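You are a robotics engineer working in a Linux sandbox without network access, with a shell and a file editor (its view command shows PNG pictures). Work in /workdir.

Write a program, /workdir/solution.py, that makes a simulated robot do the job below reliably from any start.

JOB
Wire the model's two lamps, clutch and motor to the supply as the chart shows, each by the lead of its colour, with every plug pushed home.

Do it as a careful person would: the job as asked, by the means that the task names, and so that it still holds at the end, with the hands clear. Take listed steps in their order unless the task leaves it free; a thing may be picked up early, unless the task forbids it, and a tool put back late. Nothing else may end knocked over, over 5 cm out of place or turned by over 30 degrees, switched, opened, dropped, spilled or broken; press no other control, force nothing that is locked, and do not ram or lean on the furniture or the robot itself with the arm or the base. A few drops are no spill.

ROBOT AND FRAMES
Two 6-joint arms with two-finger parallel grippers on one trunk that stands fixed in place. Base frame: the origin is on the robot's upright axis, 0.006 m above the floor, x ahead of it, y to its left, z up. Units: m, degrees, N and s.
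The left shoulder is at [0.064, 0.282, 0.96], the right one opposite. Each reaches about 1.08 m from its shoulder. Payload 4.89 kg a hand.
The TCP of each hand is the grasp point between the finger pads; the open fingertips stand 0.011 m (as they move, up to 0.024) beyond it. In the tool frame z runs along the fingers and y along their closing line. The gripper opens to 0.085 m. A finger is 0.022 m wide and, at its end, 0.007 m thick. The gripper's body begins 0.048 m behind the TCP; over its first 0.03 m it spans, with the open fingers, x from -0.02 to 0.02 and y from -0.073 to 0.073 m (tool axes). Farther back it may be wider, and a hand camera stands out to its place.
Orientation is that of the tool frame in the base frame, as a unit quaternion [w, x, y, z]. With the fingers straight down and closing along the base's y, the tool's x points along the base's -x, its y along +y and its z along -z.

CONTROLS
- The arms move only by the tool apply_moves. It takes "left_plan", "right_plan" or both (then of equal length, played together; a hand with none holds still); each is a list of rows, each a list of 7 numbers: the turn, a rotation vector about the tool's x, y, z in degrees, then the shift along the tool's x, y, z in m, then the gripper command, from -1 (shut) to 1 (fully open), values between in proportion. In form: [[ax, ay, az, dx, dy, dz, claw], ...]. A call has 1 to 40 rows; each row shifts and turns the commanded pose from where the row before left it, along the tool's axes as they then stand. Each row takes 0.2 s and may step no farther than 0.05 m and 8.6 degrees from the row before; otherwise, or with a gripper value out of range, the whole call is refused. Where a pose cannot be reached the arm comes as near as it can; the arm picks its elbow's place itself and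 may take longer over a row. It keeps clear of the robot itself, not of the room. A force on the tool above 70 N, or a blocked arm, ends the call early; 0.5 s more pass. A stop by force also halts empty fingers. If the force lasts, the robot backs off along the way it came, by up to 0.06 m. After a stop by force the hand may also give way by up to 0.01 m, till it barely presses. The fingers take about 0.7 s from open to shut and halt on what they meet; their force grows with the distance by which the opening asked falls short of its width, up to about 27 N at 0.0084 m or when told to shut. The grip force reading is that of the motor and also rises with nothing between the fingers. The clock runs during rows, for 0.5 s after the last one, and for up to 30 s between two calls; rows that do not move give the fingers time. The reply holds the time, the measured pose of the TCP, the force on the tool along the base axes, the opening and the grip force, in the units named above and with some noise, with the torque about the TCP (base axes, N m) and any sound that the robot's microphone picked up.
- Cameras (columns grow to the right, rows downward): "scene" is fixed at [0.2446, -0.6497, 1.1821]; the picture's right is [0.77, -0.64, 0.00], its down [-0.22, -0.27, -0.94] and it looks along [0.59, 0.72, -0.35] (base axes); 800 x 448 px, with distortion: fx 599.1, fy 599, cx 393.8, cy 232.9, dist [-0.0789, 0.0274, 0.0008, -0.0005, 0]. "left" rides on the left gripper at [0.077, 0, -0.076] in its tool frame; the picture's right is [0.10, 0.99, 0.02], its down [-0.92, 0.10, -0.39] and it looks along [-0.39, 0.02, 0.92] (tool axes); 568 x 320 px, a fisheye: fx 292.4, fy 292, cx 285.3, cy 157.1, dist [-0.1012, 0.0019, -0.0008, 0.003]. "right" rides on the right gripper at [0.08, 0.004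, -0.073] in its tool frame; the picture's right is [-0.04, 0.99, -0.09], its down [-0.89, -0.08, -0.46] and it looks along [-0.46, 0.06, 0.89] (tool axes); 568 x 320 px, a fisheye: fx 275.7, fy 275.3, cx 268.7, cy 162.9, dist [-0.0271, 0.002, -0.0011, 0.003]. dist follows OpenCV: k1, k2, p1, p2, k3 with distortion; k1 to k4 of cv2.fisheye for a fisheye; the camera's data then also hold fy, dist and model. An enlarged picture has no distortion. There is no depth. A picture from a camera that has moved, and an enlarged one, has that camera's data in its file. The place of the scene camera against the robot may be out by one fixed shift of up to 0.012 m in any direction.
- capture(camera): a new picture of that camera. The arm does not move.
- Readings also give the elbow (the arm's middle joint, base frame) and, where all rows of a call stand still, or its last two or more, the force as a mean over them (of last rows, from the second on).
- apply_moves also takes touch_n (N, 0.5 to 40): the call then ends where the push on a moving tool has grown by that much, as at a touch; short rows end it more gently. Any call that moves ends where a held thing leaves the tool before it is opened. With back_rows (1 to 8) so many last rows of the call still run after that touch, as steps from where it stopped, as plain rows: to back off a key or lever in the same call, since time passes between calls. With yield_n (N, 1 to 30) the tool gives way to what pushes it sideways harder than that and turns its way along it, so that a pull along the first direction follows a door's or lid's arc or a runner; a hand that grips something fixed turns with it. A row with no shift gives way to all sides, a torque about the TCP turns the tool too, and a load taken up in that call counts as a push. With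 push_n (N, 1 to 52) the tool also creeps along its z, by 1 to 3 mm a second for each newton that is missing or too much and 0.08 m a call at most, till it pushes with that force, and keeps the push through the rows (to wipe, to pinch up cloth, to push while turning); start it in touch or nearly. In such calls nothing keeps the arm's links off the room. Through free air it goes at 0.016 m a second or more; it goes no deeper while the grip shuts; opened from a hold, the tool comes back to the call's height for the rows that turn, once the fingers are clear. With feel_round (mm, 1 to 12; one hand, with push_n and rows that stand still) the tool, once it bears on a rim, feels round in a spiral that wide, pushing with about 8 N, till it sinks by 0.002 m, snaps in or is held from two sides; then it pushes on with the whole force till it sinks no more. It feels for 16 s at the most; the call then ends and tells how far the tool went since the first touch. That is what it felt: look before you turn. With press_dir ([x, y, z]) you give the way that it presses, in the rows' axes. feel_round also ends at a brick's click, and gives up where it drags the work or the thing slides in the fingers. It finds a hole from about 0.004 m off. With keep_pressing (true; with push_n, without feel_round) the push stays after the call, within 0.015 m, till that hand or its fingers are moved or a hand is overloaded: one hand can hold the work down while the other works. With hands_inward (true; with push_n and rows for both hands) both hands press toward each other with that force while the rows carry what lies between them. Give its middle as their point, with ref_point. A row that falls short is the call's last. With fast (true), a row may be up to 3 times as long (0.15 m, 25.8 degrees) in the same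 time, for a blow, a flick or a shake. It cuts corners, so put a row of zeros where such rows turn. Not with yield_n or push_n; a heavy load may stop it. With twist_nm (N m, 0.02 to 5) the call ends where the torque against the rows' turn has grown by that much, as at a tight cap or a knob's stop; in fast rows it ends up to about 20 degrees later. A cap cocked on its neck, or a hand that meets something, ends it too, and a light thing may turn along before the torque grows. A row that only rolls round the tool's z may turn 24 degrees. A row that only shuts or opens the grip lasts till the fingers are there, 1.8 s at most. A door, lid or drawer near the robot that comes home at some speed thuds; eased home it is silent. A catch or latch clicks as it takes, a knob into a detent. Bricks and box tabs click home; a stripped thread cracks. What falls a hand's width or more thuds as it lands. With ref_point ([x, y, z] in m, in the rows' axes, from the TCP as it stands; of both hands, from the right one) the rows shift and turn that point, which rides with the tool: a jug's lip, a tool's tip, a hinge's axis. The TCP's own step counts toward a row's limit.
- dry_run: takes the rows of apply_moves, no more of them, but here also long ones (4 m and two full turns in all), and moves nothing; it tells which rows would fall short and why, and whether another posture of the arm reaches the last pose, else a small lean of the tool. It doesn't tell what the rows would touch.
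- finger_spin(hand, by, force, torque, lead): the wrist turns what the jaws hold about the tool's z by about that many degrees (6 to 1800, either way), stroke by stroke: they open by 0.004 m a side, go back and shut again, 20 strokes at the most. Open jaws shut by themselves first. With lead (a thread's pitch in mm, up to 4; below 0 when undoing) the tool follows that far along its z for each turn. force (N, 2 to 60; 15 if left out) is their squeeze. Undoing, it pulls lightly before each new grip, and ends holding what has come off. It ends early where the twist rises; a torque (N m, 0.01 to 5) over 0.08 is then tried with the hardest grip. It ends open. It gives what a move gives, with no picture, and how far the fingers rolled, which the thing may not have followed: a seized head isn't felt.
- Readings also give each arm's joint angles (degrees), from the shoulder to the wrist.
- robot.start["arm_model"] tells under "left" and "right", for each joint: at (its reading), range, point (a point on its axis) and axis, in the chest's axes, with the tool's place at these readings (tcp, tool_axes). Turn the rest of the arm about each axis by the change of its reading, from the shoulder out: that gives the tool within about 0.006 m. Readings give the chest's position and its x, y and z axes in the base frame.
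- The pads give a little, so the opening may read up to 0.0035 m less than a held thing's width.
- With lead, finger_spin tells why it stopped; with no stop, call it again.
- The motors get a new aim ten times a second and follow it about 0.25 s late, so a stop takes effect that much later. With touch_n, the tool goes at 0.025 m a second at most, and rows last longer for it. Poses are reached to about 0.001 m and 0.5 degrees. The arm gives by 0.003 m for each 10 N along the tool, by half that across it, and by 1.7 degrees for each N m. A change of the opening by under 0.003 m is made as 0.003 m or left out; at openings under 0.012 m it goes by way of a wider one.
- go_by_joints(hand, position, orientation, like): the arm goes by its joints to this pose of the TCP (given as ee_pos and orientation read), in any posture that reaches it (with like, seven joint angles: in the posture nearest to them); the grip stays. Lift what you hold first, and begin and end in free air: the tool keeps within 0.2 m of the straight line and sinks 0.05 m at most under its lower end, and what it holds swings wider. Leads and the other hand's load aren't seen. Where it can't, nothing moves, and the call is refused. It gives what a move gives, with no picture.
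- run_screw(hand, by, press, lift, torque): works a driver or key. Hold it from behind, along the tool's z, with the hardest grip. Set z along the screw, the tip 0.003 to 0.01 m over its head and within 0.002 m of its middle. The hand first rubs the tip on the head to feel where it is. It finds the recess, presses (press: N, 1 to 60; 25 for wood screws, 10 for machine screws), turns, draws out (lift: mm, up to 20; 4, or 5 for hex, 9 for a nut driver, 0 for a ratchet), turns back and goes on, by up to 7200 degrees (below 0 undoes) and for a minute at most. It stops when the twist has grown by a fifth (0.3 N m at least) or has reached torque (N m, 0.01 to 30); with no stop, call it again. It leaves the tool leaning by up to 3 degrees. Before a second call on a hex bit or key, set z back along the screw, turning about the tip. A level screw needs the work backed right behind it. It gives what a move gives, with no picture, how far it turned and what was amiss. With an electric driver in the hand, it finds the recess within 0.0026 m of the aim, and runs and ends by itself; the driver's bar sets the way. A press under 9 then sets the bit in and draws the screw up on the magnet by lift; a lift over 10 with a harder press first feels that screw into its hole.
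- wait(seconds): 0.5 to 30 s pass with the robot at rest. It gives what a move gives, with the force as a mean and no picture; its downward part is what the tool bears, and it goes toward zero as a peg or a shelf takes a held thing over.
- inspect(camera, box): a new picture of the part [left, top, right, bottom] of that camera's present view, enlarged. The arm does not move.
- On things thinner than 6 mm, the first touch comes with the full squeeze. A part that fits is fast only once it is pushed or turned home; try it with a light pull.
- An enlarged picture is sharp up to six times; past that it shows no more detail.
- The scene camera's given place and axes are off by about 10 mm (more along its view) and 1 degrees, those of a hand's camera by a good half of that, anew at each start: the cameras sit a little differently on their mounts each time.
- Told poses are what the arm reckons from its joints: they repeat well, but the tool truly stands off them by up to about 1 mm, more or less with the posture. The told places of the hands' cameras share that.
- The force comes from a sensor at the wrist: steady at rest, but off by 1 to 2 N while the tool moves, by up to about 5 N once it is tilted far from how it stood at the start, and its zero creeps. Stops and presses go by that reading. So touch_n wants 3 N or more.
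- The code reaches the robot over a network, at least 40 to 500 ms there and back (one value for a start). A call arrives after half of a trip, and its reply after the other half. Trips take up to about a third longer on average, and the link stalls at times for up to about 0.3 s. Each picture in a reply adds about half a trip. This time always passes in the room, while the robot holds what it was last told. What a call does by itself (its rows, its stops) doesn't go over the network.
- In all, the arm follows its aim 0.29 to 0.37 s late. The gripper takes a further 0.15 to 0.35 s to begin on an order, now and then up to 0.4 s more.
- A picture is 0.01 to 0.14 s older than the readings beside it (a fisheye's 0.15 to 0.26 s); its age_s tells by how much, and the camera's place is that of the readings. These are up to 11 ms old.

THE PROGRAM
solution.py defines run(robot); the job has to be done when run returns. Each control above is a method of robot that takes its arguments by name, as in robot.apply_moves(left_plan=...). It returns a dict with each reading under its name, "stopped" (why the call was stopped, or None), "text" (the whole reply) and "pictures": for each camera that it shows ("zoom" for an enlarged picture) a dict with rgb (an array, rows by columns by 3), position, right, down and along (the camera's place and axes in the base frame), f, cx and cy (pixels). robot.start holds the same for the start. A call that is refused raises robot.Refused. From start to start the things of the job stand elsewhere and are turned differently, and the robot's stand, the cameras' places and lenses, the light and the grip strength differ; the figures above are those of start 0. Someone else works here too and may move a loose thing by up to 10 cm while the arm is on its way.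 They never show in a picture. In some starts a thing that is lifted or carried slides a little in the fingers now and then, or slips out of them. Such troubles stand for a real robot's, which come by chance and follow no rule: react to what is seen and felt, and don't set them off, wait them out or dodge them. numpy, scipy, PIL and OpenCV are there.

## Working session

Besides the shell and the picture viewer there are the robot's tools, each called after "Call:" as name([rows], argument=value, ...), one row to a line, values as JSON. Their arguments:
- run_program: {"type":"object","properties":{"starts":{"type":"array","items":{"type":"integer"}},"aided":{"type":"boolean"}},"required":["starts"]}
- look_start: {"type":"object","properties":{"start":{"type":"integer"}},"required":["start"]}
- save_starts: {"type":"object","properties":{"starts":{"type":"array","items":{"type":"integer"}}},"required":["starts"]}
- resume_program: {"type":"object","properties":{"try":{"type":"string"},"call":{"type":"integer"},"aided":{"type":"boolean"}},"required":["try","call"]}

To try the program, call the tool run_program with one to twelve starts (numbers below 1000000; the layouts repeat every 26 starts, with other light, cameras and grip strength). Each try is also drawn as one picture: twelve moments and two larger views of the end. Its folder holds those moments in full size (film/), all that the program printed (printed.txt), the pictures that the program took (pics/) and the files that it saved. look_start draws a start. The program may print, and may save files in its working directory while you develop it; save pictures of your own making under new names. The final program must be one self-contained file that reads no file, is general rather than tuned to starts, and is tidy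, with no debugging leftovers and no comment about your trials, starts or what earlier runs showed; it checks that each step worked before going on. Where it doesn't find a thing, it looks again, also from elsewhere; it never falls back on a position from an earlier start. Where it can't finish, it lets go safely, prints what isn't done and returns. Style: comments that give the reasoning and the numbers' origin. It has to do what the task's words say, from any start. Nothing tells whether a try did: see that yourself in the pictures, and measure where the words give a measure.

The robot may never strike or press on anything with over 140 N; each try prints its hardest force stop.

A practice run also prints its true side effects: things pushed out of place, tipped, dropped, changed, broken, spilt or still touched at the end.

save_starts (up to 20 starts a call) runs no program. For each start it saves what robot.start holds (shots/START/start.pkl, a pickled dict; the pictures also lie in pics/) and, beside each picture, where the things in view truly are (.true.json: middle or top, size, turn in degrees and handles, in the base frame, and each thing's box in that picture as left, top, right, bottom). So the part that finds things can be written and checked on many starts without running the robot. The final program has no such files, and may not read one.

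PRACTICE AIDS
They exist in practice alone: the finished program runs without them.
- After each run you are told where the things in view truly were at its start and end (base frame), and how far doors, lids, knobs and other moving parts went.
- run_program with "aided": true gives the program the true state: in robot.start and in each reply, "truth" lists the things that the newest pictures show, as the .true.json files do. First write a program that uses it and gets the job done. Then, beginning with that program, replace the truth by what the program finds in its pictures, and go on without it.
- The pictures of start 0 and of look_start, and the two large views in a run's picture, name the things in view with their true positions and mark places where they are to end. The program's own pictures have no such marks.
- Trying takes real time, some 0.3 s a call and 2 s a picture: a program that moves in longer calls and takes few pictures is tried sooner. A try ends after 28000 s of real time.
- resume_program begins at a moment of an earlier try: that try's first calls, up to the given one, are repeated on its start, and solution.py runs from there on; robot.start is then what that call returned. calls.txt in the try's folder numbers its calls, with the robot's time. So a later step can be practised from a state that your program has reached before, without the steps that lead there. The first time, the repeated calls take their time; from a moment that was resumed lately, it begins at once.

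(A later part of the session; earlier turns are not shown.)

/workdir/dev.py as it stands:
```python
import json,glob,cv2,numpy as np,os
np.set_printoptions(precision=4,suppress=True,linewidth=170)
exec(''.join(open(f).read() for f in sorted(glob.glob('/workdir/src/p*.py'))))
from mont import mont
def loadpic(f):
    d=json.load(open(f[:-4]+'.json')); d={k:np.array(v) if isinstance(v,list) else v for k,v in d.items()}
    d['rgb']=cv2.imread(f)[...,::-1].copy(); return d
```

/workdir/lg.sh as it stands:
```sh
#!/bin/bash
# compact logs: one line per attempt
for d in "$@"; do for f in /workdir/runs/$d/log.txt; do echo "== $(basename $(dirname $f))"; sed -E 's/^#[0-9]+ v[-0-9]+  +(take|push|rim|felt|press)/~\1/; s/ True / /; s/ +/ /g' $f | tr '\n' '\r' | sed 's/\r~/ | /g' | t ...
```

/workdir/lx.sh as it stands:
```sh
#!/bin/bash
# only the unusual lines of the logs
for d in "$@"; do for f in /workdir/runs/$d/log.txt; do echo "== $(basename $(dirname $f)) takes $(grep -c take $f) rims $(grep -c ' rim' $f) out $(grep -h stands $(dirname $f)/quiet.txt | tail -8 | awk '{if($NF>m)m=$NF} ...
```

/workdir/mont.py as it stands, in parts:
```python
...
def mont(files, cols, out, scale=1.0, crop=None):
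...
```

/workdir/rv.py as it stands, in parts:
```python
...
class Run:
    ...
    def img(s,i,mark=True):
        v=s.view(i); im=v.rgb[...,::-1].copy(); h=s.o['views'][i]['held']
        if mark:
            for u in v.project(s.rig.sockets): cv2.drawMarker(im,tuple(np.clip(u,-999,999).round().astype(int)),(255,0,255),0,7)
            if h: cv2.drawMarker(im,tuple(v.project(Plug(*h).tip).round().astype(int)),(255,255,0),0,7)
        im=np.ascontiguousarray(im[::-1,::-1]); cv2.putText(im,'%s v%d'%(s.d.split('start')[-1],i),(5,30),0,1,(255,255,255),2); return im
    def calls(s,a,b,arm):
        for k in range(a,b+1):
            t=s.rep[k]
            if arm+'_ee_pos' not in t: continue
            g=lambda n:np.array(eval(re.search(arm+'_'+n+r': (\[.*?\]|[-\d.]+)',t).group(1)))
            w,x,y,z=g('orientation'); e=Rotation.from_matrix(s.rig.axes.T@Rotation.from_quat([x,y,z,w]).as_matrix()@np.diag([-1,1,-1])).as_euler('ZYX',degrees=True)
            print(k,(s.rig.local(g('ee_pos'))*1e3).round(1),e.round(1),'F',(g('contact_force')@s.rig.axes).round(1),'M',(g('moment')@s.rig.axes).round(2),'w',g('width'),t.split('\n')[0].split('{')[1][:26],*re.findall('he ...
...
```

Call:
run_program(starts=[208,209,210,213,215,216,222,224,225,228,229,230])

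```text
start 208: the program ran to its end; ended at 630 s after 266 calls; force stops 0; side effects: none; picture: runs/020_start208/film.png
truly, at the start (base frame, m): red lead middle [0.814, 0.564, 0.737]; red plug middle [0.921, 0.555, 0.742], turned -128.0 degrees; red plug middle [0.931, 0.489, 0.742], turned -119.0 degrees; yellow lead middle [0.802, 0.36, 0.737]; yellow plug middle [0.916, 0.435, 0.742], turned -62.0 degrees; yellow plug middle [0.904, 0.393, 0.742], turned -49.0 degrees; blue lead middle [0.949, -0.245, 0.737]; blue plug middle [1.073, -0.219, 0.742], turned -109.0 degrees; blue plug middle [1.065, -0.305, 0.742], turned -99.0 degrees; green lead middle [0.813, -0.263, 0.737]; green plug middle [0.893, -0.35, 0.742], turned -159.0 degrees; green plug middle [0.861, -0.38, 0.742], turned -160.0 degrees
truly, at the end (base frame, m): red lead middle [0.774, 0.178, 0.759]; red plug middle [0.858, 0.284, 0.763], turned -91.0 degrees; red plug middle [0.854, 0.085, 0.763], turned -91.0 degrees; yellow lead middle [0.758, 0.121, 0.75]; yellow plug middle [0.853, 0.04, 0.763], turned -91.0 degrees; yellow plug middle [0.856, 0.2, 0.763], turned -91.0 degrees; blue lead middle [0.752, 0.031, 0.76]; blue plug middle [0.85, -0.075, 0.763], turned -92.0 degrees; blue plug middle [0.855, 0.131, 0.763], turned -91.0 degrees; green lead middle [0.752, -0.08, 0.749]; green plug middle [0.848, -0.159, 0.763], turned -92.0 degrees; green plug middle [0.852, -0.006, 0.763], turned -91.0 degrees
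All eight plugs are home.
home 8 t 629.8

start 209: the program ran to its end; ended at 591 s after 248 calls; force stops 0; side effects: none; picture: runs/020_start209/film.png
truly, at the start (base frame, m): red lead middle [0.916, 0.448, 0.737]; red plug middle [1.029, 0.43, 0.742], turned -125.0 degrees; red plug middle [1.024, 0.369, 0.742], turned -114.0 degrees; yellow lead middle [0.918, 0.249, 0.783]; yellow plug middle [1.026, 0.241, 0.744], turned -101.0 degrees; yellow plug middle [0.987, 0.192, 0.742], turned -93.0 degrees; blue lead middle [0.747, -0.364, 0.737]; blue plug middle [0.869, -0.346, 0.742], turned -86.0 degrees; blue plug middle [0.863, -0.423, 0.742], turned -114.0 degrees; green lead middle [0.63, -0.515, 0.737]; green plug middle [0.675, -0.398, 0.742], turned -43.0 degrees; green plug middle [0.766, -0.475, 0.742], turned -65.0 degrees
truly, at the end (base frame, m): red lead middle [0.737, 0.108, 0.758]; red plug middle [0.819, -0.003, 0.763], turned -97.0 degrees; red plug middle [0.844, 0.194, 0.763], turned -97.0 degrees; yellow lead middle [0.78, 0.012, 0.757]; yellow plug middle [0.834, 0.111, 0.763], turned -96.0 degrees; yellow plug middle [0.816, -0.048, 0.763], turned 31.0 degrees; blue lead middle [0.718, -0.051, 0.76]; blue plug middle [0.802, -0.163, 0.763], turned -97.0 degrees; blue plug middle [0.826, 0.041, 0.763], turned -97.0 degrees; green lead middle [0.705, -0.154, 0.749]; green plug middle [0.792, -0.246, 0.763], turned -97.0 degrees; green plug middle [0.81, -0.093, 0.763], turned -97.0 degrees
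All eight plugs are home.
home 8 t 590.9

start 210: the program ran to its end; ended at 527 s after 227 calls; force stops 0; side effects: none; picture: runs/020_start210/film.png
truly, at the start (base frame, m): red lead middle [0.737, 0.755, 0.747]; red plug middle [0.85, 0.744, 0.752], turned -139.0 degrees; red plug middle [0.833, 0.667, 0.752], turned -125.0 degrees; yellow lead middle [0.636, 0.368, 0.747]; yellow plug middle [0.71, 0.486, 0.752], turned -41.0 degrees; yellow plug middle [0.75, 0.395, 0.752], turned -46.0 degrees; blue lead middle [0.818, -0.11, 0.748]; blue plug middle [0.827, 0.003, 0.752], turned -25.0 degrees; blue plug middle [0.91, -0.031, 0.752], turned -82.0 degrees; green lead middle [0.811, -0.228, 0.747]; green plug middle [0.897, -0.144, 0.752], turned -63.0 degrees; green plug middle [0.931, -0.186, 0.752], turned -57.0 degrees
truly, at the end (base frame, m): red lead middle [0.709, 0.337, 0.771]; red plug middle [0.825, 0.263, 0.773], turned -75.0 degrees; red plug middle [0.774, 0.457, 0.773], turned -75.0 degrees; yellow lead middle [0.706, 0.271, 0.757]; yellow plug middle [0.796, 0.376, 0.773], turned -75.0 degrees; yellow plug middle [0.836, 0.222, 0.773], turned -75.0 degrees; blue lead middle [0.761, 0.188, 0.763]; blue plug middle [0.865, 0.109, 0.773], turned -75.0 degrees; blue plug middle [0.814, 0.305, 0.773], turned -75.0 degrees; green lead middle [0.773, 0.082, 0.76]; green plug middle [0.886, 0.028, 0.773], turned -76.0 degrees; green plug middle [0.847, 0.18, 0.773], turned -75.0 degrees
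All eight plugs are home.
home 8 t 527.3

start 213: the program ran to its end; ended at 1193 s after 461 calls; force stops 0; side effects: none; picture: runs/020_start213/film.png
truly, at the start (base frame, m): red lead middle [0.808, 0.383, 0.734]; red plug middle [0.902, 0.464, 0.738], turned -61.0 degrees; red plug middle [0.925, 0.422, 0.738], turned -61.0 degrees; yellow lead middle [0.784, 0.301, 0.737]; yellow plug middle [0.879, 0.358, 0.738], turned -89.0 degrees; yellow plug middle [0.917, 0.262, 0.738], turned -100.0 degrees; blue lead middle [0.915, -0.304, 0.734]; blue plug middle [1.025, -0.231, 0.738], turned -61.0 degrees; green lead middle [0.882, -0.359, 0.735]; green plug middle [0.996, -0.372, 0.738], turned -122.0 degrees; green plug middle [0.991, -0.435, 0.738], turned -117.0 degrees
truly, at the end (base frame, m): red lead middle [0.73, 0.107, 0.752]; red plug middle [0.831, 0.007, 0.759], turned 89.0 degrees; red plug middle [0.832, 0.207, 0.759], turned -89.0 degrees; yellow lead middle [0.763, 0.08, 0.748]; yellow plug middle [0.832, 0.123, 0.759], turned -91.0 degrees; yellow plug middle [0.83, -0.036, 0.759], turned -8.0 degrees; blue lead middle [0.754, -0.045, 0.754]; blue plug middle [0.831, 0.051, 0.759], turned -91.0 degrees; blue plug middle [0.828, -0.152, 0.759], turned -91.0 degrees; green lead middle [0.784, -0.176, 0.751]; green plug middle [0.829, -0.08, 0.759], turned -90.0 degrees; green plug middle [0.827, -0.236, 0.759], turned -91.0 degrees
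The red lead: the plug did not come along.
The red lead: the plug did not come along.
The red lead: the plug did not come along.
The red lead: the plug did not come along.
The red lead: the plug did not come along.
The red lead: the plug did not come along.
The red lead: the plug did not come along.
The red lead: the plug did not come along.
The red lead: the plug did not come along.
All eight plugs are home.
home 8 t 1193.4

start 215: the program ran to its end; ended at 621 s after 230 calls; force stops 0; side effects: none; picture: runs/020_start215/film.png
truly, at the start (base frame, m): red lead middle [0.783, 0.494, 0.75]; red plug middle [0.907, 0.503, 0.755], turned -97.0 degrees; red plug middle [0.9, 0.455, 0.755], turned -97.0 degrees; yellow lead middle [0.769, 0.465, 0.753]; yellow plug middle [0.88, 0.403, 0.755], turned -129.0 degrees; yellow plug middle [0.807, 0.344, 0.755], turned -166.0 degrees; blue lead middle [0.624, -0.134, 0.75]; blue plug middle [0.744, -0.129, 0.755], turned -134.0 degrees; blue plug middle [0.696, -0.262, 0.755], turned -131.0 degrees; green lead middle [0.84, -0.314, 0.75]; green plug middle [0.937, -0.232, 0.755], turned -57.0 degrees; green plug middle [0.967, -0.308, 0.755], turned -78.0 degrees
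truly, at the end (base frame, m): red lead middle [0.71, 0.172, 0.771]; red plug middle [0.805, 0.07, 0.776], turned -91.0 degrees; red plug middle [0.807, 0.27, 0.776], turned -91.0 degrees; yellow lead middle [0.708, 0.105, 0.765]; yellow plug middle [0.804, 0.025, 0.776], turned -91.0 degrees; yellow plug middle [0.806, 0.186, 0.776], turned -91.0 degrees; blue lead middle [0.708, 0.012, 0.769]; blue plug middle [0.802, -0.09, 0.776], turned -91.0 degrees; blue plug middle [0.805, 0.114, 0.776], turned -90.0 degrees; green lead middle [0.704, -0.094, 0.765]; green plug middle [0.801, -0.174, 0.776], turned -91.0 degrees; green plug middle [0.803, -0.019, 0.776], turned -91.0 degrees
All eight plugs are home.
home 8 t 620.6

start 216: the program ran to its end; ended at 712 s after 250 calls; force stops 0; side effects: none; picture: runs/020_start216/film.png
truly, at the start (base frame, m): red lead middle [0.836, 0.176, 0.735]; red plug middle [0.951, 0.158, 0.74], turned -117.0 degrees; red plug middle [0.95, 0.12, 0.74], turned -108.0 degrees; yellow lead middle [0.694, 0.015, 0.734]; yellow plug middle [0.822, 0.033, 0.74], turned -86.0 degrees; yellow plug middle [0.79, -0.068, 0.74], turned -123.0 degrees; blue lead middle [0.711, -0.572, 0.735]; blue plug middle [0.828, -0.647, 0.74], turned -134.0 degrees; blue plug middle [0.732, -0.689, 0.74], turned -139.0 degrees; green lead middle [0.693, -0.72, 0.735]; green plug middle [0.83, -0.701, 0.74], turned -92.0 degrees; green plug middle [0.782, -0.808, 0.74], turned -111.0 degrees
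truly, at the end (base frame, m): red lead middle [0.774, -0.171, 0.758]; red plug middle [0.876, -0.084, 0.761], turned -103.0 degrees; red plug middle [0.829, -0.278, 0.761], turned -104.0 degrees; yellow lead middle [0.744, -0.223, 0.747]; yellow plug middle [0.819, -0.321, 0.761], turned -104.0 degrees; yellow plug middle [0.856, -0.165, 0.761], turned -103.0 degrees; blue lead middle [0.764, -0.3, 0.752]; blue plug middle [0.791, -0.434, 0.761], turned -104.0 degrees; blue plug middle [0.839, -0.236, 0.761], turned 64.0 degrees; green lead middle [0.71, -0.404, 0.757]; green plug middle [0.808, -0.364, 0.761], turned -104.0 degrees; green plug middle [0.772, -0.515, 0.761], turned -104.0 degrees
The blue lead: the plug sits badly in the fingers.
All eight plugs are home.
home 8 t 711.4

start 222: the program ran to its end; ended at 616 s after 234 calls; force stops 0; side effects: none; picture: runs/020_start222/film.png
truly, at the start (base frame, m): red lead middle [0.918, 0.211, 0.734]; red plug middle [1.026, 0.28, 0.738], turned -77.0 degrees; red plug middle [1.046, 0.16, 0.738], turned -100.0 degrees; yellow lead middle [0.704, 0.166, 0.734]; yellow plug middle [0.827, 0.188, 0.738], turned -101.0 degrees; yellow plug middle [0.803, 0.065, 0.738], turned -125.0 degrees; blue lead middle [0.656, -0.367, 0.734]; blue plug middle [0.727, -0.492, 0.738], turned -129.0 degrees; blue plug middle [0.68, -0.44, 0.739], turned -138.0 degrees; green lead middle [0.59, -0.703, 0.736]; green plug middle [0.713, -0.654, 0.738], turned -66.0 degrees; green plug middle [0.668, -0.639, 0.738], turned -42.0 degrees
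truly, at the end (base frame, m): red lead middle [0.732, -0.09, 0.757]; red plug middle [0.829, 0.003, 0.759], turned -100.0 degrees; red plug middle [0.793, -0.194, 0.759], turned -100.0 degrees; yellow lead middle [0.705, -0.142, 0.747]; yellow plug middle [0.785, -0.236, 0.759], turned -100.0 degrees; yellow plug middle [0.814, -0.08, 0.759], turned -100.0 degrees; blue lead middle [0.702, -0.234, 0.747]; blue plug middle [0.764, -0.351, 0.759], turned -101.0 degrees; blue plug middle [0.801, -0.152, 0.759], turned -100.0 degrees; green lead middle [0.651, -0.335, 0.744]; green plug middle [0.777, -0.279, 0.759], turned -100.0 degrees; green plug middle [0.749, -0.434, 0.759], turned -101.0 degrees
All eight plugs are home.
home 8 t 615.9

start 224: the program ran to its end; ended at 565 s after 244 calls; force stops 0; side effects: none; picture: runs/020_start224/film.png
truly, at the start (base frame, m): red lead middle [0.754, 0.276, 0.734]; red plug middle [0.875, 0.273, 0.739], turned -106.0 degrees; red plug middle [0.869, 0.245, 0.739], turned -86.0 degrees; yellow lead middle [0.723, 0.124, 0.734]; yellow plug middle [0.826, 0.204, 0.739], turned -68.0 degrees; yellow plug middle [0.837, 0.148, 0.739], turned -58.0 degrees; blue lead middle [0.605, -0.506, 0.734]; blue plug middle [0.721, -0.492, 0.739], turned -71.0 degrees; blue plug middle [0.725, -0.529, 0.739], turned -94.0 degrees; green lead middle [0.659, -0.605, 0.734]; green plug middle [0.786, -0.63, 0.739], turned -114.0 degrees; green plug middle [0.756, -0.669, 0.739], turned -104.0 degrees
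truly, at the end (base frame, m): red lead middle [0.748, -0.039, 0.756]; red plug middle [0.83, -0.15, 0.76], turned -97.0 degrees; red plug middle [0.856, 0.048, 0.76], turned -97.0 degrees; yellow lead middle [0.739, -0.104, 0.748]; yellow plug middle [0.824, -0.194, 0.76], turned -98.0 degrees; yellow plug middle [0.845, -0.035, 0.76], turned -97.0 degrees; blue lead middle [0.731, -0.194, 0.755]; blue plug middle [0.809, -0.309, 0.76], turned -98.0 degrees; blue plug middle [0.836, -0.107, 0.76], turned -97.0 degrees; green lead middle [0.725, -0.289, 0.755]; green plug middle [0.819, -0.238, 0.76], turned -97.0 degrees; green plug middle [0.798, -0.392, 0.76], turned -98.0 degrees
All eight plugs are home.
home 8 t 564.6

start 225: the program ran to its end; ended at 752 s after 271 calls; force stops 0; side effects: none; picture: runs/020_start225/film.png
truly, at the start (base frame, m): red lead middle [0.835, 0.327, 0.739]; red plug middle [0.964, 0.349, 0.744], turned -90.0 degrees; red plug middle [0.947, 0.277, 0.744], turned -94.0 degrees; yellow lead middle [0.647, 0.301, 0.739]; yellow plug middle [0.762, 0.377, 0.744], turned -68.0 degrees; yellow plug middle [0.763, 0.228, 0.744], turned -111.0 degrees; blue lead middle [0.863, -0.352, 0.74]; blue plug middle [0.984, -0.337, 0.744], turned -72.0 degrees; green lead middle [0.815, -0.364, 0.743]; green plug middle [0.931, -0.403, 0.744], turned -122.0 degrees; green plug middle [0.908, -0.45, 0.744], turned -120.0 degrees
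truly, at the end (base frame, m): red lead middle [0.725, 0.07, 0.76]; red plug middle [0.823, -0.029, 0.765], turned -90.0 degrees; red plug middle [0.82, 0.17, 0.765], turned -89.0 degrees; yellow lead middle [0.726, 0.002, 0.752]; yellow plug middle [0.824, -0.074, 0.765], turned -89.0 degrees; yellow plug middle [0.821, 0.086, 0.765], turned -89.0 degrees; blue lead middle [0.768, -0.054, 0.759]; blue plug middle [0.822, 0.015, 0.765], turned 91.0 degrees; blue plug middle [0.825, -0.19, 0.765], turned -90.0 degrees; green lead middle [0.758, -0.21, 0.769]; green plug middle [0.824, -0.119, 0.765], turned -89.0 degrees; green plug middle [0.827, -0.274, 0.765], turned -89.0 degrees
All eight plugs are home.
home 8 t 751.7

start 228: the program ran to its end; ended at 607 s after 248 calls; force stops 0; side effects: none; picture: runs/020_start228/film.png
truly, at the start (base frame, m): red lead middle [0.926, 0.25, 0.745]; red plug middle [1.016, 0.324, 0.75], turned -60.0 degrees; red plug middle [1.064, 0.206, 0.75], turned -104.0 degrees; yellow lead middle [0.646, 0.22, 0.745]; yellow plug middle [0.757, 0.251, 0.75], turned -52.0 degrees; yellow plug middle [0.752, 0.207, 0.75], turned -126.0 degrees; blue lead middle [0.671, -0.27, 0.745]; blue plug middle [0.776, -0.31, 0.75], turned -130.0 degrees; blue plug middle [0.77, -0.356, 0.75], turned -129.0 degrees; green lead middle [0.747, -0.49, 0.745]; green plug middle [0.883, -0.502, 0.75], turned -108.0 degrees; green plug middle [0.826, -0.585, 0.75], turned -117.0 degrees
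truly, at the end (base frame, m): red lead middle [0.767, 0.074, 0.764]; red plug middle [0.854, 0.174, 0.771], turned -94.0 degrees; red plug middle [0.837, -0.025, 0.771], turned -95.0 degrees; yellow lead middle [0.749, 0.015, 0.757]; yellow plug middle [0.833, -0.069, 0.771], turned -95.0 degrees; yellow plug middle [0.847, 0.09, 0.771], turned -95.0 degrees; blue lead middle [0.748, -0.076, 0.759]; blue plug middle [0.823, -0.184, 0.771], turned -95.0 degrees; blue plug middle [0.84, 0.018, 0.771], turned -95.0 degrees; green lead middle [0.756, -0.161, 0.756]; green plug middle [0.829, -0.112, 0.771], turned -95.0 degrees; green plug middle [0.816, -0.268, 0.771], turned -95.0 degrees
All eight plugs are home.
home 8 t 607.4

start 229: the program ran to its end; ended at 683 s after 266 calls; force stops 0; side effects: none; picture: runs/020_start229/film.png
truly, at the start (base frame, m): red lead middle [0.659, 0.389, 0.741]; red plug middle [0.704, 0.505, 0.744], turned -46.0 degrees; red plug middle [0.798, 0.419, 0.744], turned -71.0 degrees; yellow lead middle [0.689, 0.332, 0.739]; yellow plug middle [0.785, 0.381, 0.744], turned -85.0 degrees; yellow plug middle [0.82, 0.357, 0.744], turned -75.0 degrees; blue lead middle [0.771, -0.255, 0.74]; blue plug middle [0.87, -0.224, 0.744], turned -100.0 degrees; blue plug middle [0.905, -0.254, 0.744], turned -96.0 degrees; green lead middle [0.785, -0.334, 0.739]; green plug middle [0.887, -0.31, 0.744], turned -119.0 degrees; green plug middle [0.916, -0.367, 0.744], turned -95.0 degrees
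truly, at the end (base frame, m): red lead middle [0.737, 0.158, 0.759]; red plug middle [0.799, 0.269, 0.765], turned -85.0 degrees; red plug middle [0.815, 0.07, 0.765], turned -86.0 degrees; yellow lead middle [0.721, 0.096, 0.747]; yellow plug middle [0.819, 0.026, 0.765], turned -85.0 degrees; yellow plug middle [0.806, 0.185, 0.765], turned -85.0 degrees; blue lead middle [0.757, 0.018, 0.754]; blue plug middle [0.812, 0.113, 0.765], turned -85.0 degrees; blue plug middle [0.829, -0.09, 0.765], turned -86.0 degrees; green lead middle [0.731, -0.103, 0.754]; green plug middle [0.836, -0.173, 0.765], turned -85.0 degrees; green plug middle [0.823, -0.018, 0.765], turned -85.0 degrees
The yellow lead: something lies under the fingers.
All eight plugs are home.
home 8 t 682.4

start 230: the program ran to its end; ended at 692 s after 266 calls; force stops 0; side effects: none; picture: runs/020_start230/film.png
truly, at the start (base frame, m): red lead middle [0.884, 0.285, 0.738]; red plug middle [0.998, 0.366, 0.743], turned -64.0 degrees; red plug middle [1.003, 0.255, 0.743], turned -79.0 degrees; yellow lead middle [0.664, 0.219, 0.74]; yellow plug middle [0.788, 0.234, 0.743], turned -74.0 degrees; yellow plug middle [0.771, 0.246, 0.743], turned -75.0 degrees; blue lead middle [0.798, -0.396, 0.738]; blue plug middle [0.904, -0.333, 0.743], turned -71.0 degrees; blue plug middle [0.92, -0.378, 0.743], turned -71.0 degrees; green lead middle [0.738, -0.41, 0.74]; green plug middle [0.87, -0.432, 0.743], turned -108.0 degrees; green plug middle [0.834, -0.464, 0.743], turned -99.0 degrees
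truly, at the end (base frame, m): red lead middle [0.734, 0.085, 0.752]; red plug middle [0.812, 0.189, 0.764], turned 149.0 degrees; red plug middle [0.795, -0.01, 0.764], turned -95.0 degrees; yellow lead middle [0.711, 0.031, 0.751]; yellow plug middle [0.791, -0.053, 0.764], turned -95.0 degrees; yellow plug middle [0.805, 0.106, 0.764], turned -95.0 degrees; blue lead middle [0.715, -0.052, 0.762]; blue plug middle [0.799, 0.033, 0.764], turned -95.0 degrees; blue plug middle [0.781, -0.169, 0.764], turned -95.0 degrees; green lead middle [0.735, -0.19, 0.757]; green plug middle [0.787, -0.097, 0.764], turned -95.0 degrees; green plug middle [0.774, -0.253, 0.764], turned -95.0 degrees
All eight plugs are home.
home 8 t 692.0
```

```bash
cd /workdir && ./lx.sh '020_start20*' '020_start21[056]' '020_start2[23]*' | grep -v "held\|near\|width"; grep -h -A1 "press" runs/020_start2{09,25,30}/log.txt | grep push;  grep -h "stands" runs/020_start230/quiet.txt | cut -d' ' -f2,6- | tr '\n' ';'; grep -h "push" runs/020_start2{25,30}/log.txt | tr '\n' ';'
```

```text
== 020_start208 takes 10 rims 3 out 
== 020_start209 takes 9 rims 1 out 0.9
== 020_start210 takes 8 rims 5 out 0.2
== 020_start215 takes 8 rims 4 out 0.6
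== 020_start216 takes 9 rims 4 out 0.5
#128 v19  ! the plug sits badly in the fingers
== 020_start222 takes 8 rims 6 out 0.3
== 020_start224 takes 8 rims 5 out 0.9
#103 v13  push 7.8/-3 2.0/10 0.6/15 -3.4/11 False
#109 v14  press 6 4.4
== 020_start225 takes 10 rims 2 out 
#114 v18  take r -286.0 c1.1/4.9 t20 l0 w6 -> [ -75. -360.]
#163 v27  SOUND ['heard: thud']
== 020_start228 takes 9 rims 4 out 0.1
#51 v6  take l 253.0 c0.6/3.8 t20 l0 w5 -> [-75. 360.]
== 020_start229 takes 10 rims 2 out 1.0
#49 v3  ! something lies under the fingers
#106 v16  take r -305.0 c1.3/4.8 t14 l12 w5 -> [ -75. -560.]
== 020_start230 takes 10 rims 4 out 
#51 v6  take l 253.0 c2.7/6.0 t0 l0 w5 -> [-75. 440.]
v44 0 1.00 -1.1;v44 1 1.00 -1.2;v45 2 1.00 -0.9;v45 3 1.00 -0.9;v45 4 1.00 -0.2;v45 5 1.00 -0.7;v46 6 1.00 -0.6;v46 7 0.95 -0.6;#57 v5  push 1.4/11s 1.3/20 True;#79 v9  push 3.4/19s 1.9/23 True;#100 v13  push 1.2/13s 1.1/21 True;#139 v22  push 0.8/10s 0.7/20 True;#181 v31  push 1.3/17s 1.1/27 True;#211 v39  push 2.3/17s 1.2/24 True;#235 v43  push 0.7/15s 0.5/25 True;#257 v47  push 1.5/15s 1.4/22 True;#77 v10  push 4.2/18s 2.7/23 True;#98 v14  push 2.9/17s 2.7/23 True;#120 v18  push 2.0/18s 2.0/27 True;#142 v22  push 2.4/12s 1.0/17 True;#165 v26  push 2.1/12s 1.6/19 True;#186 v30  push 1.9/13s 1.9/23 True;#228 v39  push 2.7/15s 2.0/22 True;#251 v43  push 1.8/17s 1.7/26 True;
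```

```bash
cd /workdir && ./lg.sh 020_start213 | cut -c1-130 | grep -v "did not come" | head -32
```

```text
== 020_start213
#30 v-1 cal 12 0.14 s 0.977
#49 v5 yellow (68,279,8,-7d) (30,373,8,3d)
#51 v6 near 1.00 [-0.3 0.4 1.1] p-6 | take l 373.0 c0.1/3.7 t20 l0 w15 -> [-75. 560.]
#62 v7 yellow (44,342,8,-52d) (-64,569,8,31d)
#64 v8 near 1.00 [-0.8 -1.7 0.5] p-7 | take l 567.0 c0.0/0.8 t20 l0 w15 -> 1 | rim 3.3 | felt [19.5 0.2 0.2] | push 0.3/15s 0.2/22
#85 v11 yellow (4,371,8,51d) | take l 370.0 c0.8/1.6 t20 l0 w15 -> 4 | rim 1.1 | felt [22.3 -0. 0.5] | push 2.2/19s 1.9/26 True
#113 v18 red (-99,246,8,80d) (-119,241,8,102d) | take l 247.0 c0.6/4.0 t20 l0 w5 -> [-75. 560.]
#126 v20 red (-83,216,8,-66d) (-75,564,8,1d) | take l 563.0 c0.0/0.8 t20 l0 w15 -> 0 | rim 2.7 | felt [18.6 0.1 0. ] | push 0.3/14
#155 v27 red (-57,218,8,-44d) | take l 220.0 c2.2/2.9 t27 l0 w15 -> 3
#169 v29 red (-64,226,8,-33d) | take l 226.0 c2.7/3.5 t20 l0 w15 -> 3
#183 v31 red (-83,228,8,-3d) | take l 228.0 c0.5/1.3 t20 l0 w15 -> 3
#197 v33 green (158,-349,8,-32d) (153,-412,8,-27d) | take r -412.0 c0.0/0.9 t20 l0 w15 -> 7 | push 1.6/12s 1.5/18 True
#219 v37 green (107,-353,8,-34d) | take r -352.0 c0.2/1.1 t14 l0 w15 -> 5 | push 1.9/13s 1.9/21 True
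#247 v44 blue (114,-191,8,32d) (185,-221,8,33d) | take r -222.0 c0.3/4.0 t14 l0 w15 -> [ -75. -520.]
#260 v46 blue (-17,-428,8,-26d) (-66,-520,8,-23d) | take r -520.0 c0.0/0.7 t20 l0 w15 -> 6 | rim 1.8 | felt [18.6 -0.1 0.2] | push
#281 v50 blue (-127,-262,8,-115d) | take r -264.0 c0.0/0.7 t20 l0 w15 -> 2 | push 2.6/17s 1.6/25 True
#310 v57 red (-89,224,8,-6d) | take l 224.0 c1.6/2.3 t20 l0 w15 -> 3
#330 v62 red (-56,222,8,-1d)
#332 v63 near 0.75 [-0.5 -0.1 0.3] p3 | take l 222.0 c3.4/4.1 t20 l0 w15 -> 3
#350 v67 red (-60,222,8,-2d)
#352 v68 near 0.79 [-0.4 0.1 0.3] p4 | take l 222.0 c6.0/6.8 t20 l0 w15 -> 3
#370 v72 red (-66,221,8,-0d) | take l 221.0 c5.4/6.2 t20 l0 w15 -> 3
#391 v77 red (-65,219,8,2d) | take l 219.0 c8.1/8.9 t20 l12 w15 -> 3
#411 v82 red (-69,217,8,2d) | take l 215.0 c7.3/8.1 t20 l12 w15 -> 3
#431 v87 red (-85,203,8,21d) | take l 203.0 c1.3/2.1 t27 l0 w15 -> 3 | push 1.7/21s 1.6/28 True
```

```bash
cd /workdir && python3 - <<'EOF'
from rv import *
r=Run('020_start213'); q=Run('020_start225')
n=len(r.o['views'])
mont([r.img(i) for i in (2,11,15,20,24,31,87,n-3)]+[q.img(27)],3,'/tmp/a.png',0.7)
r.calls(161,164,'left'); r.calls(189,190,'left');r.calls(437,438,'left'); print(); q.calls(161,165,'right')
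EOF
./lg.sh 020_start225 | sed -n 7,9p | cut -c1-200
```

```text
161 [-67.1 227.9  28.2] [-44.  -30.4   0.1] F [-1.  -2.6  3.6] M [ 0.09 -0.14  0.08] w 0.0156 } None 
162 [-82.9 242.9  65.2] [-43.8 -30.1  -0. ] F [ 1.6 -3.5 -3.8] M [ 0.17 -0.03  0.08] w 0.0156 'touch_n': 7} stopped in r
163 [-84.2 244.7  67.7] [-43.8 -30.1  -0. ] F [ 1.2 -3.5 -3.2] M [ 0.18 -0.07  0.09] w 0.0156 'touch_n': 7} stopped in r
164 [-83.3 243.5  30.2] [-44.1 -27.4   0.3] F [-0.2 -1.6  1. ] M [ 0.15 -0.13  0.09] w 0.0156 'touch_n': 4} stopped in r
189 [-98.7 228.1  26.9] [ -3.6 -22.4   0.1] F [0.2 1.  0.1] M [-0.06 -0.09 -0.01] w 0.0152 } None 
190 [-109.6  229.9   55.6] [ -3.7 -22.4  -0. ] F [-0.   1.4 -0.2] M [-0.04 -0.09 -0.01] w 0.0156 'touch_n': 7} stopped in r
437 [-101.5  196.6   26.9] [ 22.1 -29.5  -0.2] F [-0.1  1.9  0.4] M [-0.3  -0.06 -0.16] w 0.0152 } None 
438 [-101.9   21.2   79.5] [  0. -27.  -0.] F [ 0.3  1.3 -1. ] M [-0.16 -0.04 -0.08] w 0.0152 'touch_n': 7} None 

161 [ -86.1 -599.6   28.4] [ -0.  -27.3  -0.1] F [ 1.7  0.1 -0.1] M [ 0.06  0.17 -0.01] w 0.026 } None 
162 [-113.4 -599.6   81.2] [ -0.  -27.4  -0.1] F [ 1.7 -0.  -0.7] M [0.1  0.2  0.02] w 0.026 } None 
163 [ -72.9 -382.5  288.9] [-0.2  3.7 -0.2] F [-0.1 -0.6 -1.7] M [ 0.09 -0.03 -0.04] w 0.0256 } None  heard: thud
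164 [ -73. -383.  289.] [-0.3  3.7 -0.2] F [-0.2 -0.7 -1.6] M [ 0.1  -0.04 -0.04] w 0.0848 } None 
#125 v19 green (-73,-361,8,-49d) | take r -361.0 c0.0/0.7 t20 l0 w15 -> 5 | push 0.8/10s 0.7/20 True
#152 v26 blue (-29,-310,8,-52d) (7,-293,8,-65d) | take r -311.0 c0.5/4.0 t27 l0 w15 -> [ -75. -600.]
#163 v27 SOUND ['heard: thud']
```

View /tmp/a.png

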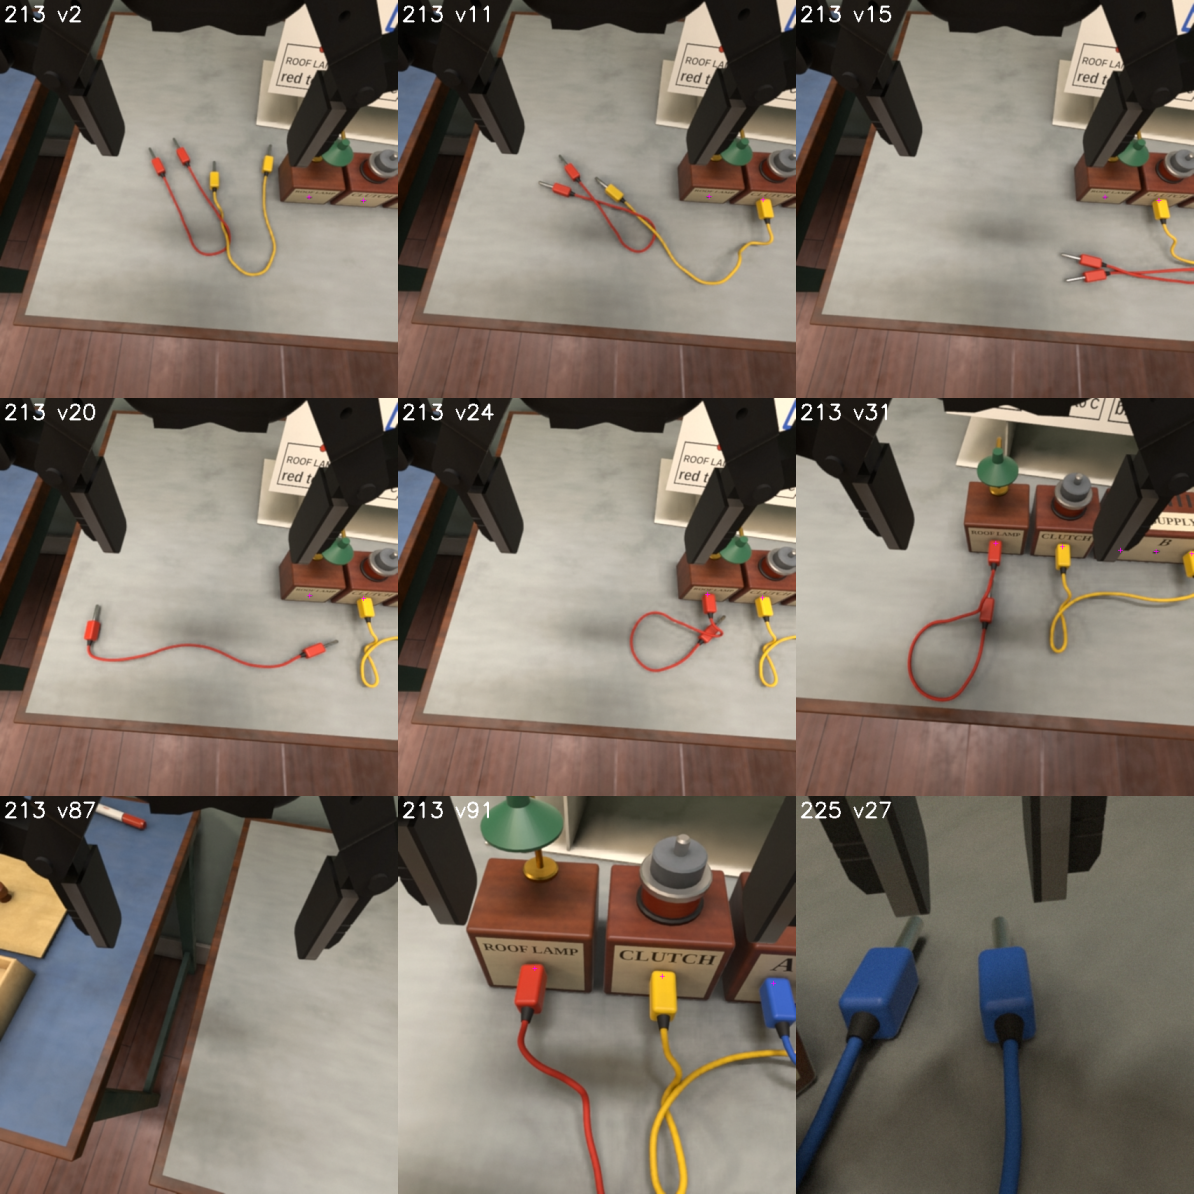

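```bash
cd /workdir && ls runs/020_start225/pics | awk -F_ '$1>=195 && $1<=215' | grep png | tr '\n' ' '; python3 - <<'EOF'
from rv import *
q=Run('020_start225')
print([ (i,q.o['views'][i]['call'],os.path.basename(q.zooms[q.insp.index(q.o['views'][i]['call'])])) for i in (27,28,29)])
mont([q.img(i) for i in (23,28,29)],3,'/tmp/a.png',0.7)
q.calls(157,160,'right')
EOF
./lg.sh 020_start225 | sed -n 10,11p | cut -c1-200
```

```text
200_zoom.png 202_zoom.png 210_zoom.png 212_zoom.png [(27, 154, '188_zoom.png'), (28, 165, '200_zoom.png'), (29, 167, '202_zoom.png')]
157 [ -36.  -302.    27.4] [-52.  -28.1   0.1] F [ 1.  -1.1 -0.1] M [ 0.15  0.17 -0.07] w 0.0304 'touch_n': 4} None 
158 [ -36.1 -301.9   27.4] [-52.  -28.2   0.1] F [ 1.1 -1.2 -0.2] M [ 0.18  0.14 -0.05] w 0.0156 } None 
159 [ -86.1 -599.7   78.9] [ -0.5 -27.1   0.3] F [ 1.6  1.6 -0.9] M [-0.08  0.18 -0.09] w 0.0156 'touch_n': 7} None 
160 [ -86.2 -599.7   28.3] [ -0.3 -27.3  -0.2] F [ 1.5  0.3 -0.6] M [ 0.08  0.19 -0.03] w 0.0156 'touch_n': 4} None 
#165 v28 blue (-55,-603,8,-45d) (-62,-230,8,81d) | take r -602.0 c0.0/0.8 t20 l0 w15 -> 6 | rim 2.0 | felt [18.6 0.4 -0.4] | push 1.3/17s 1.1/27 True
#194 v35 blue (-57,-232,8,71d)
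```

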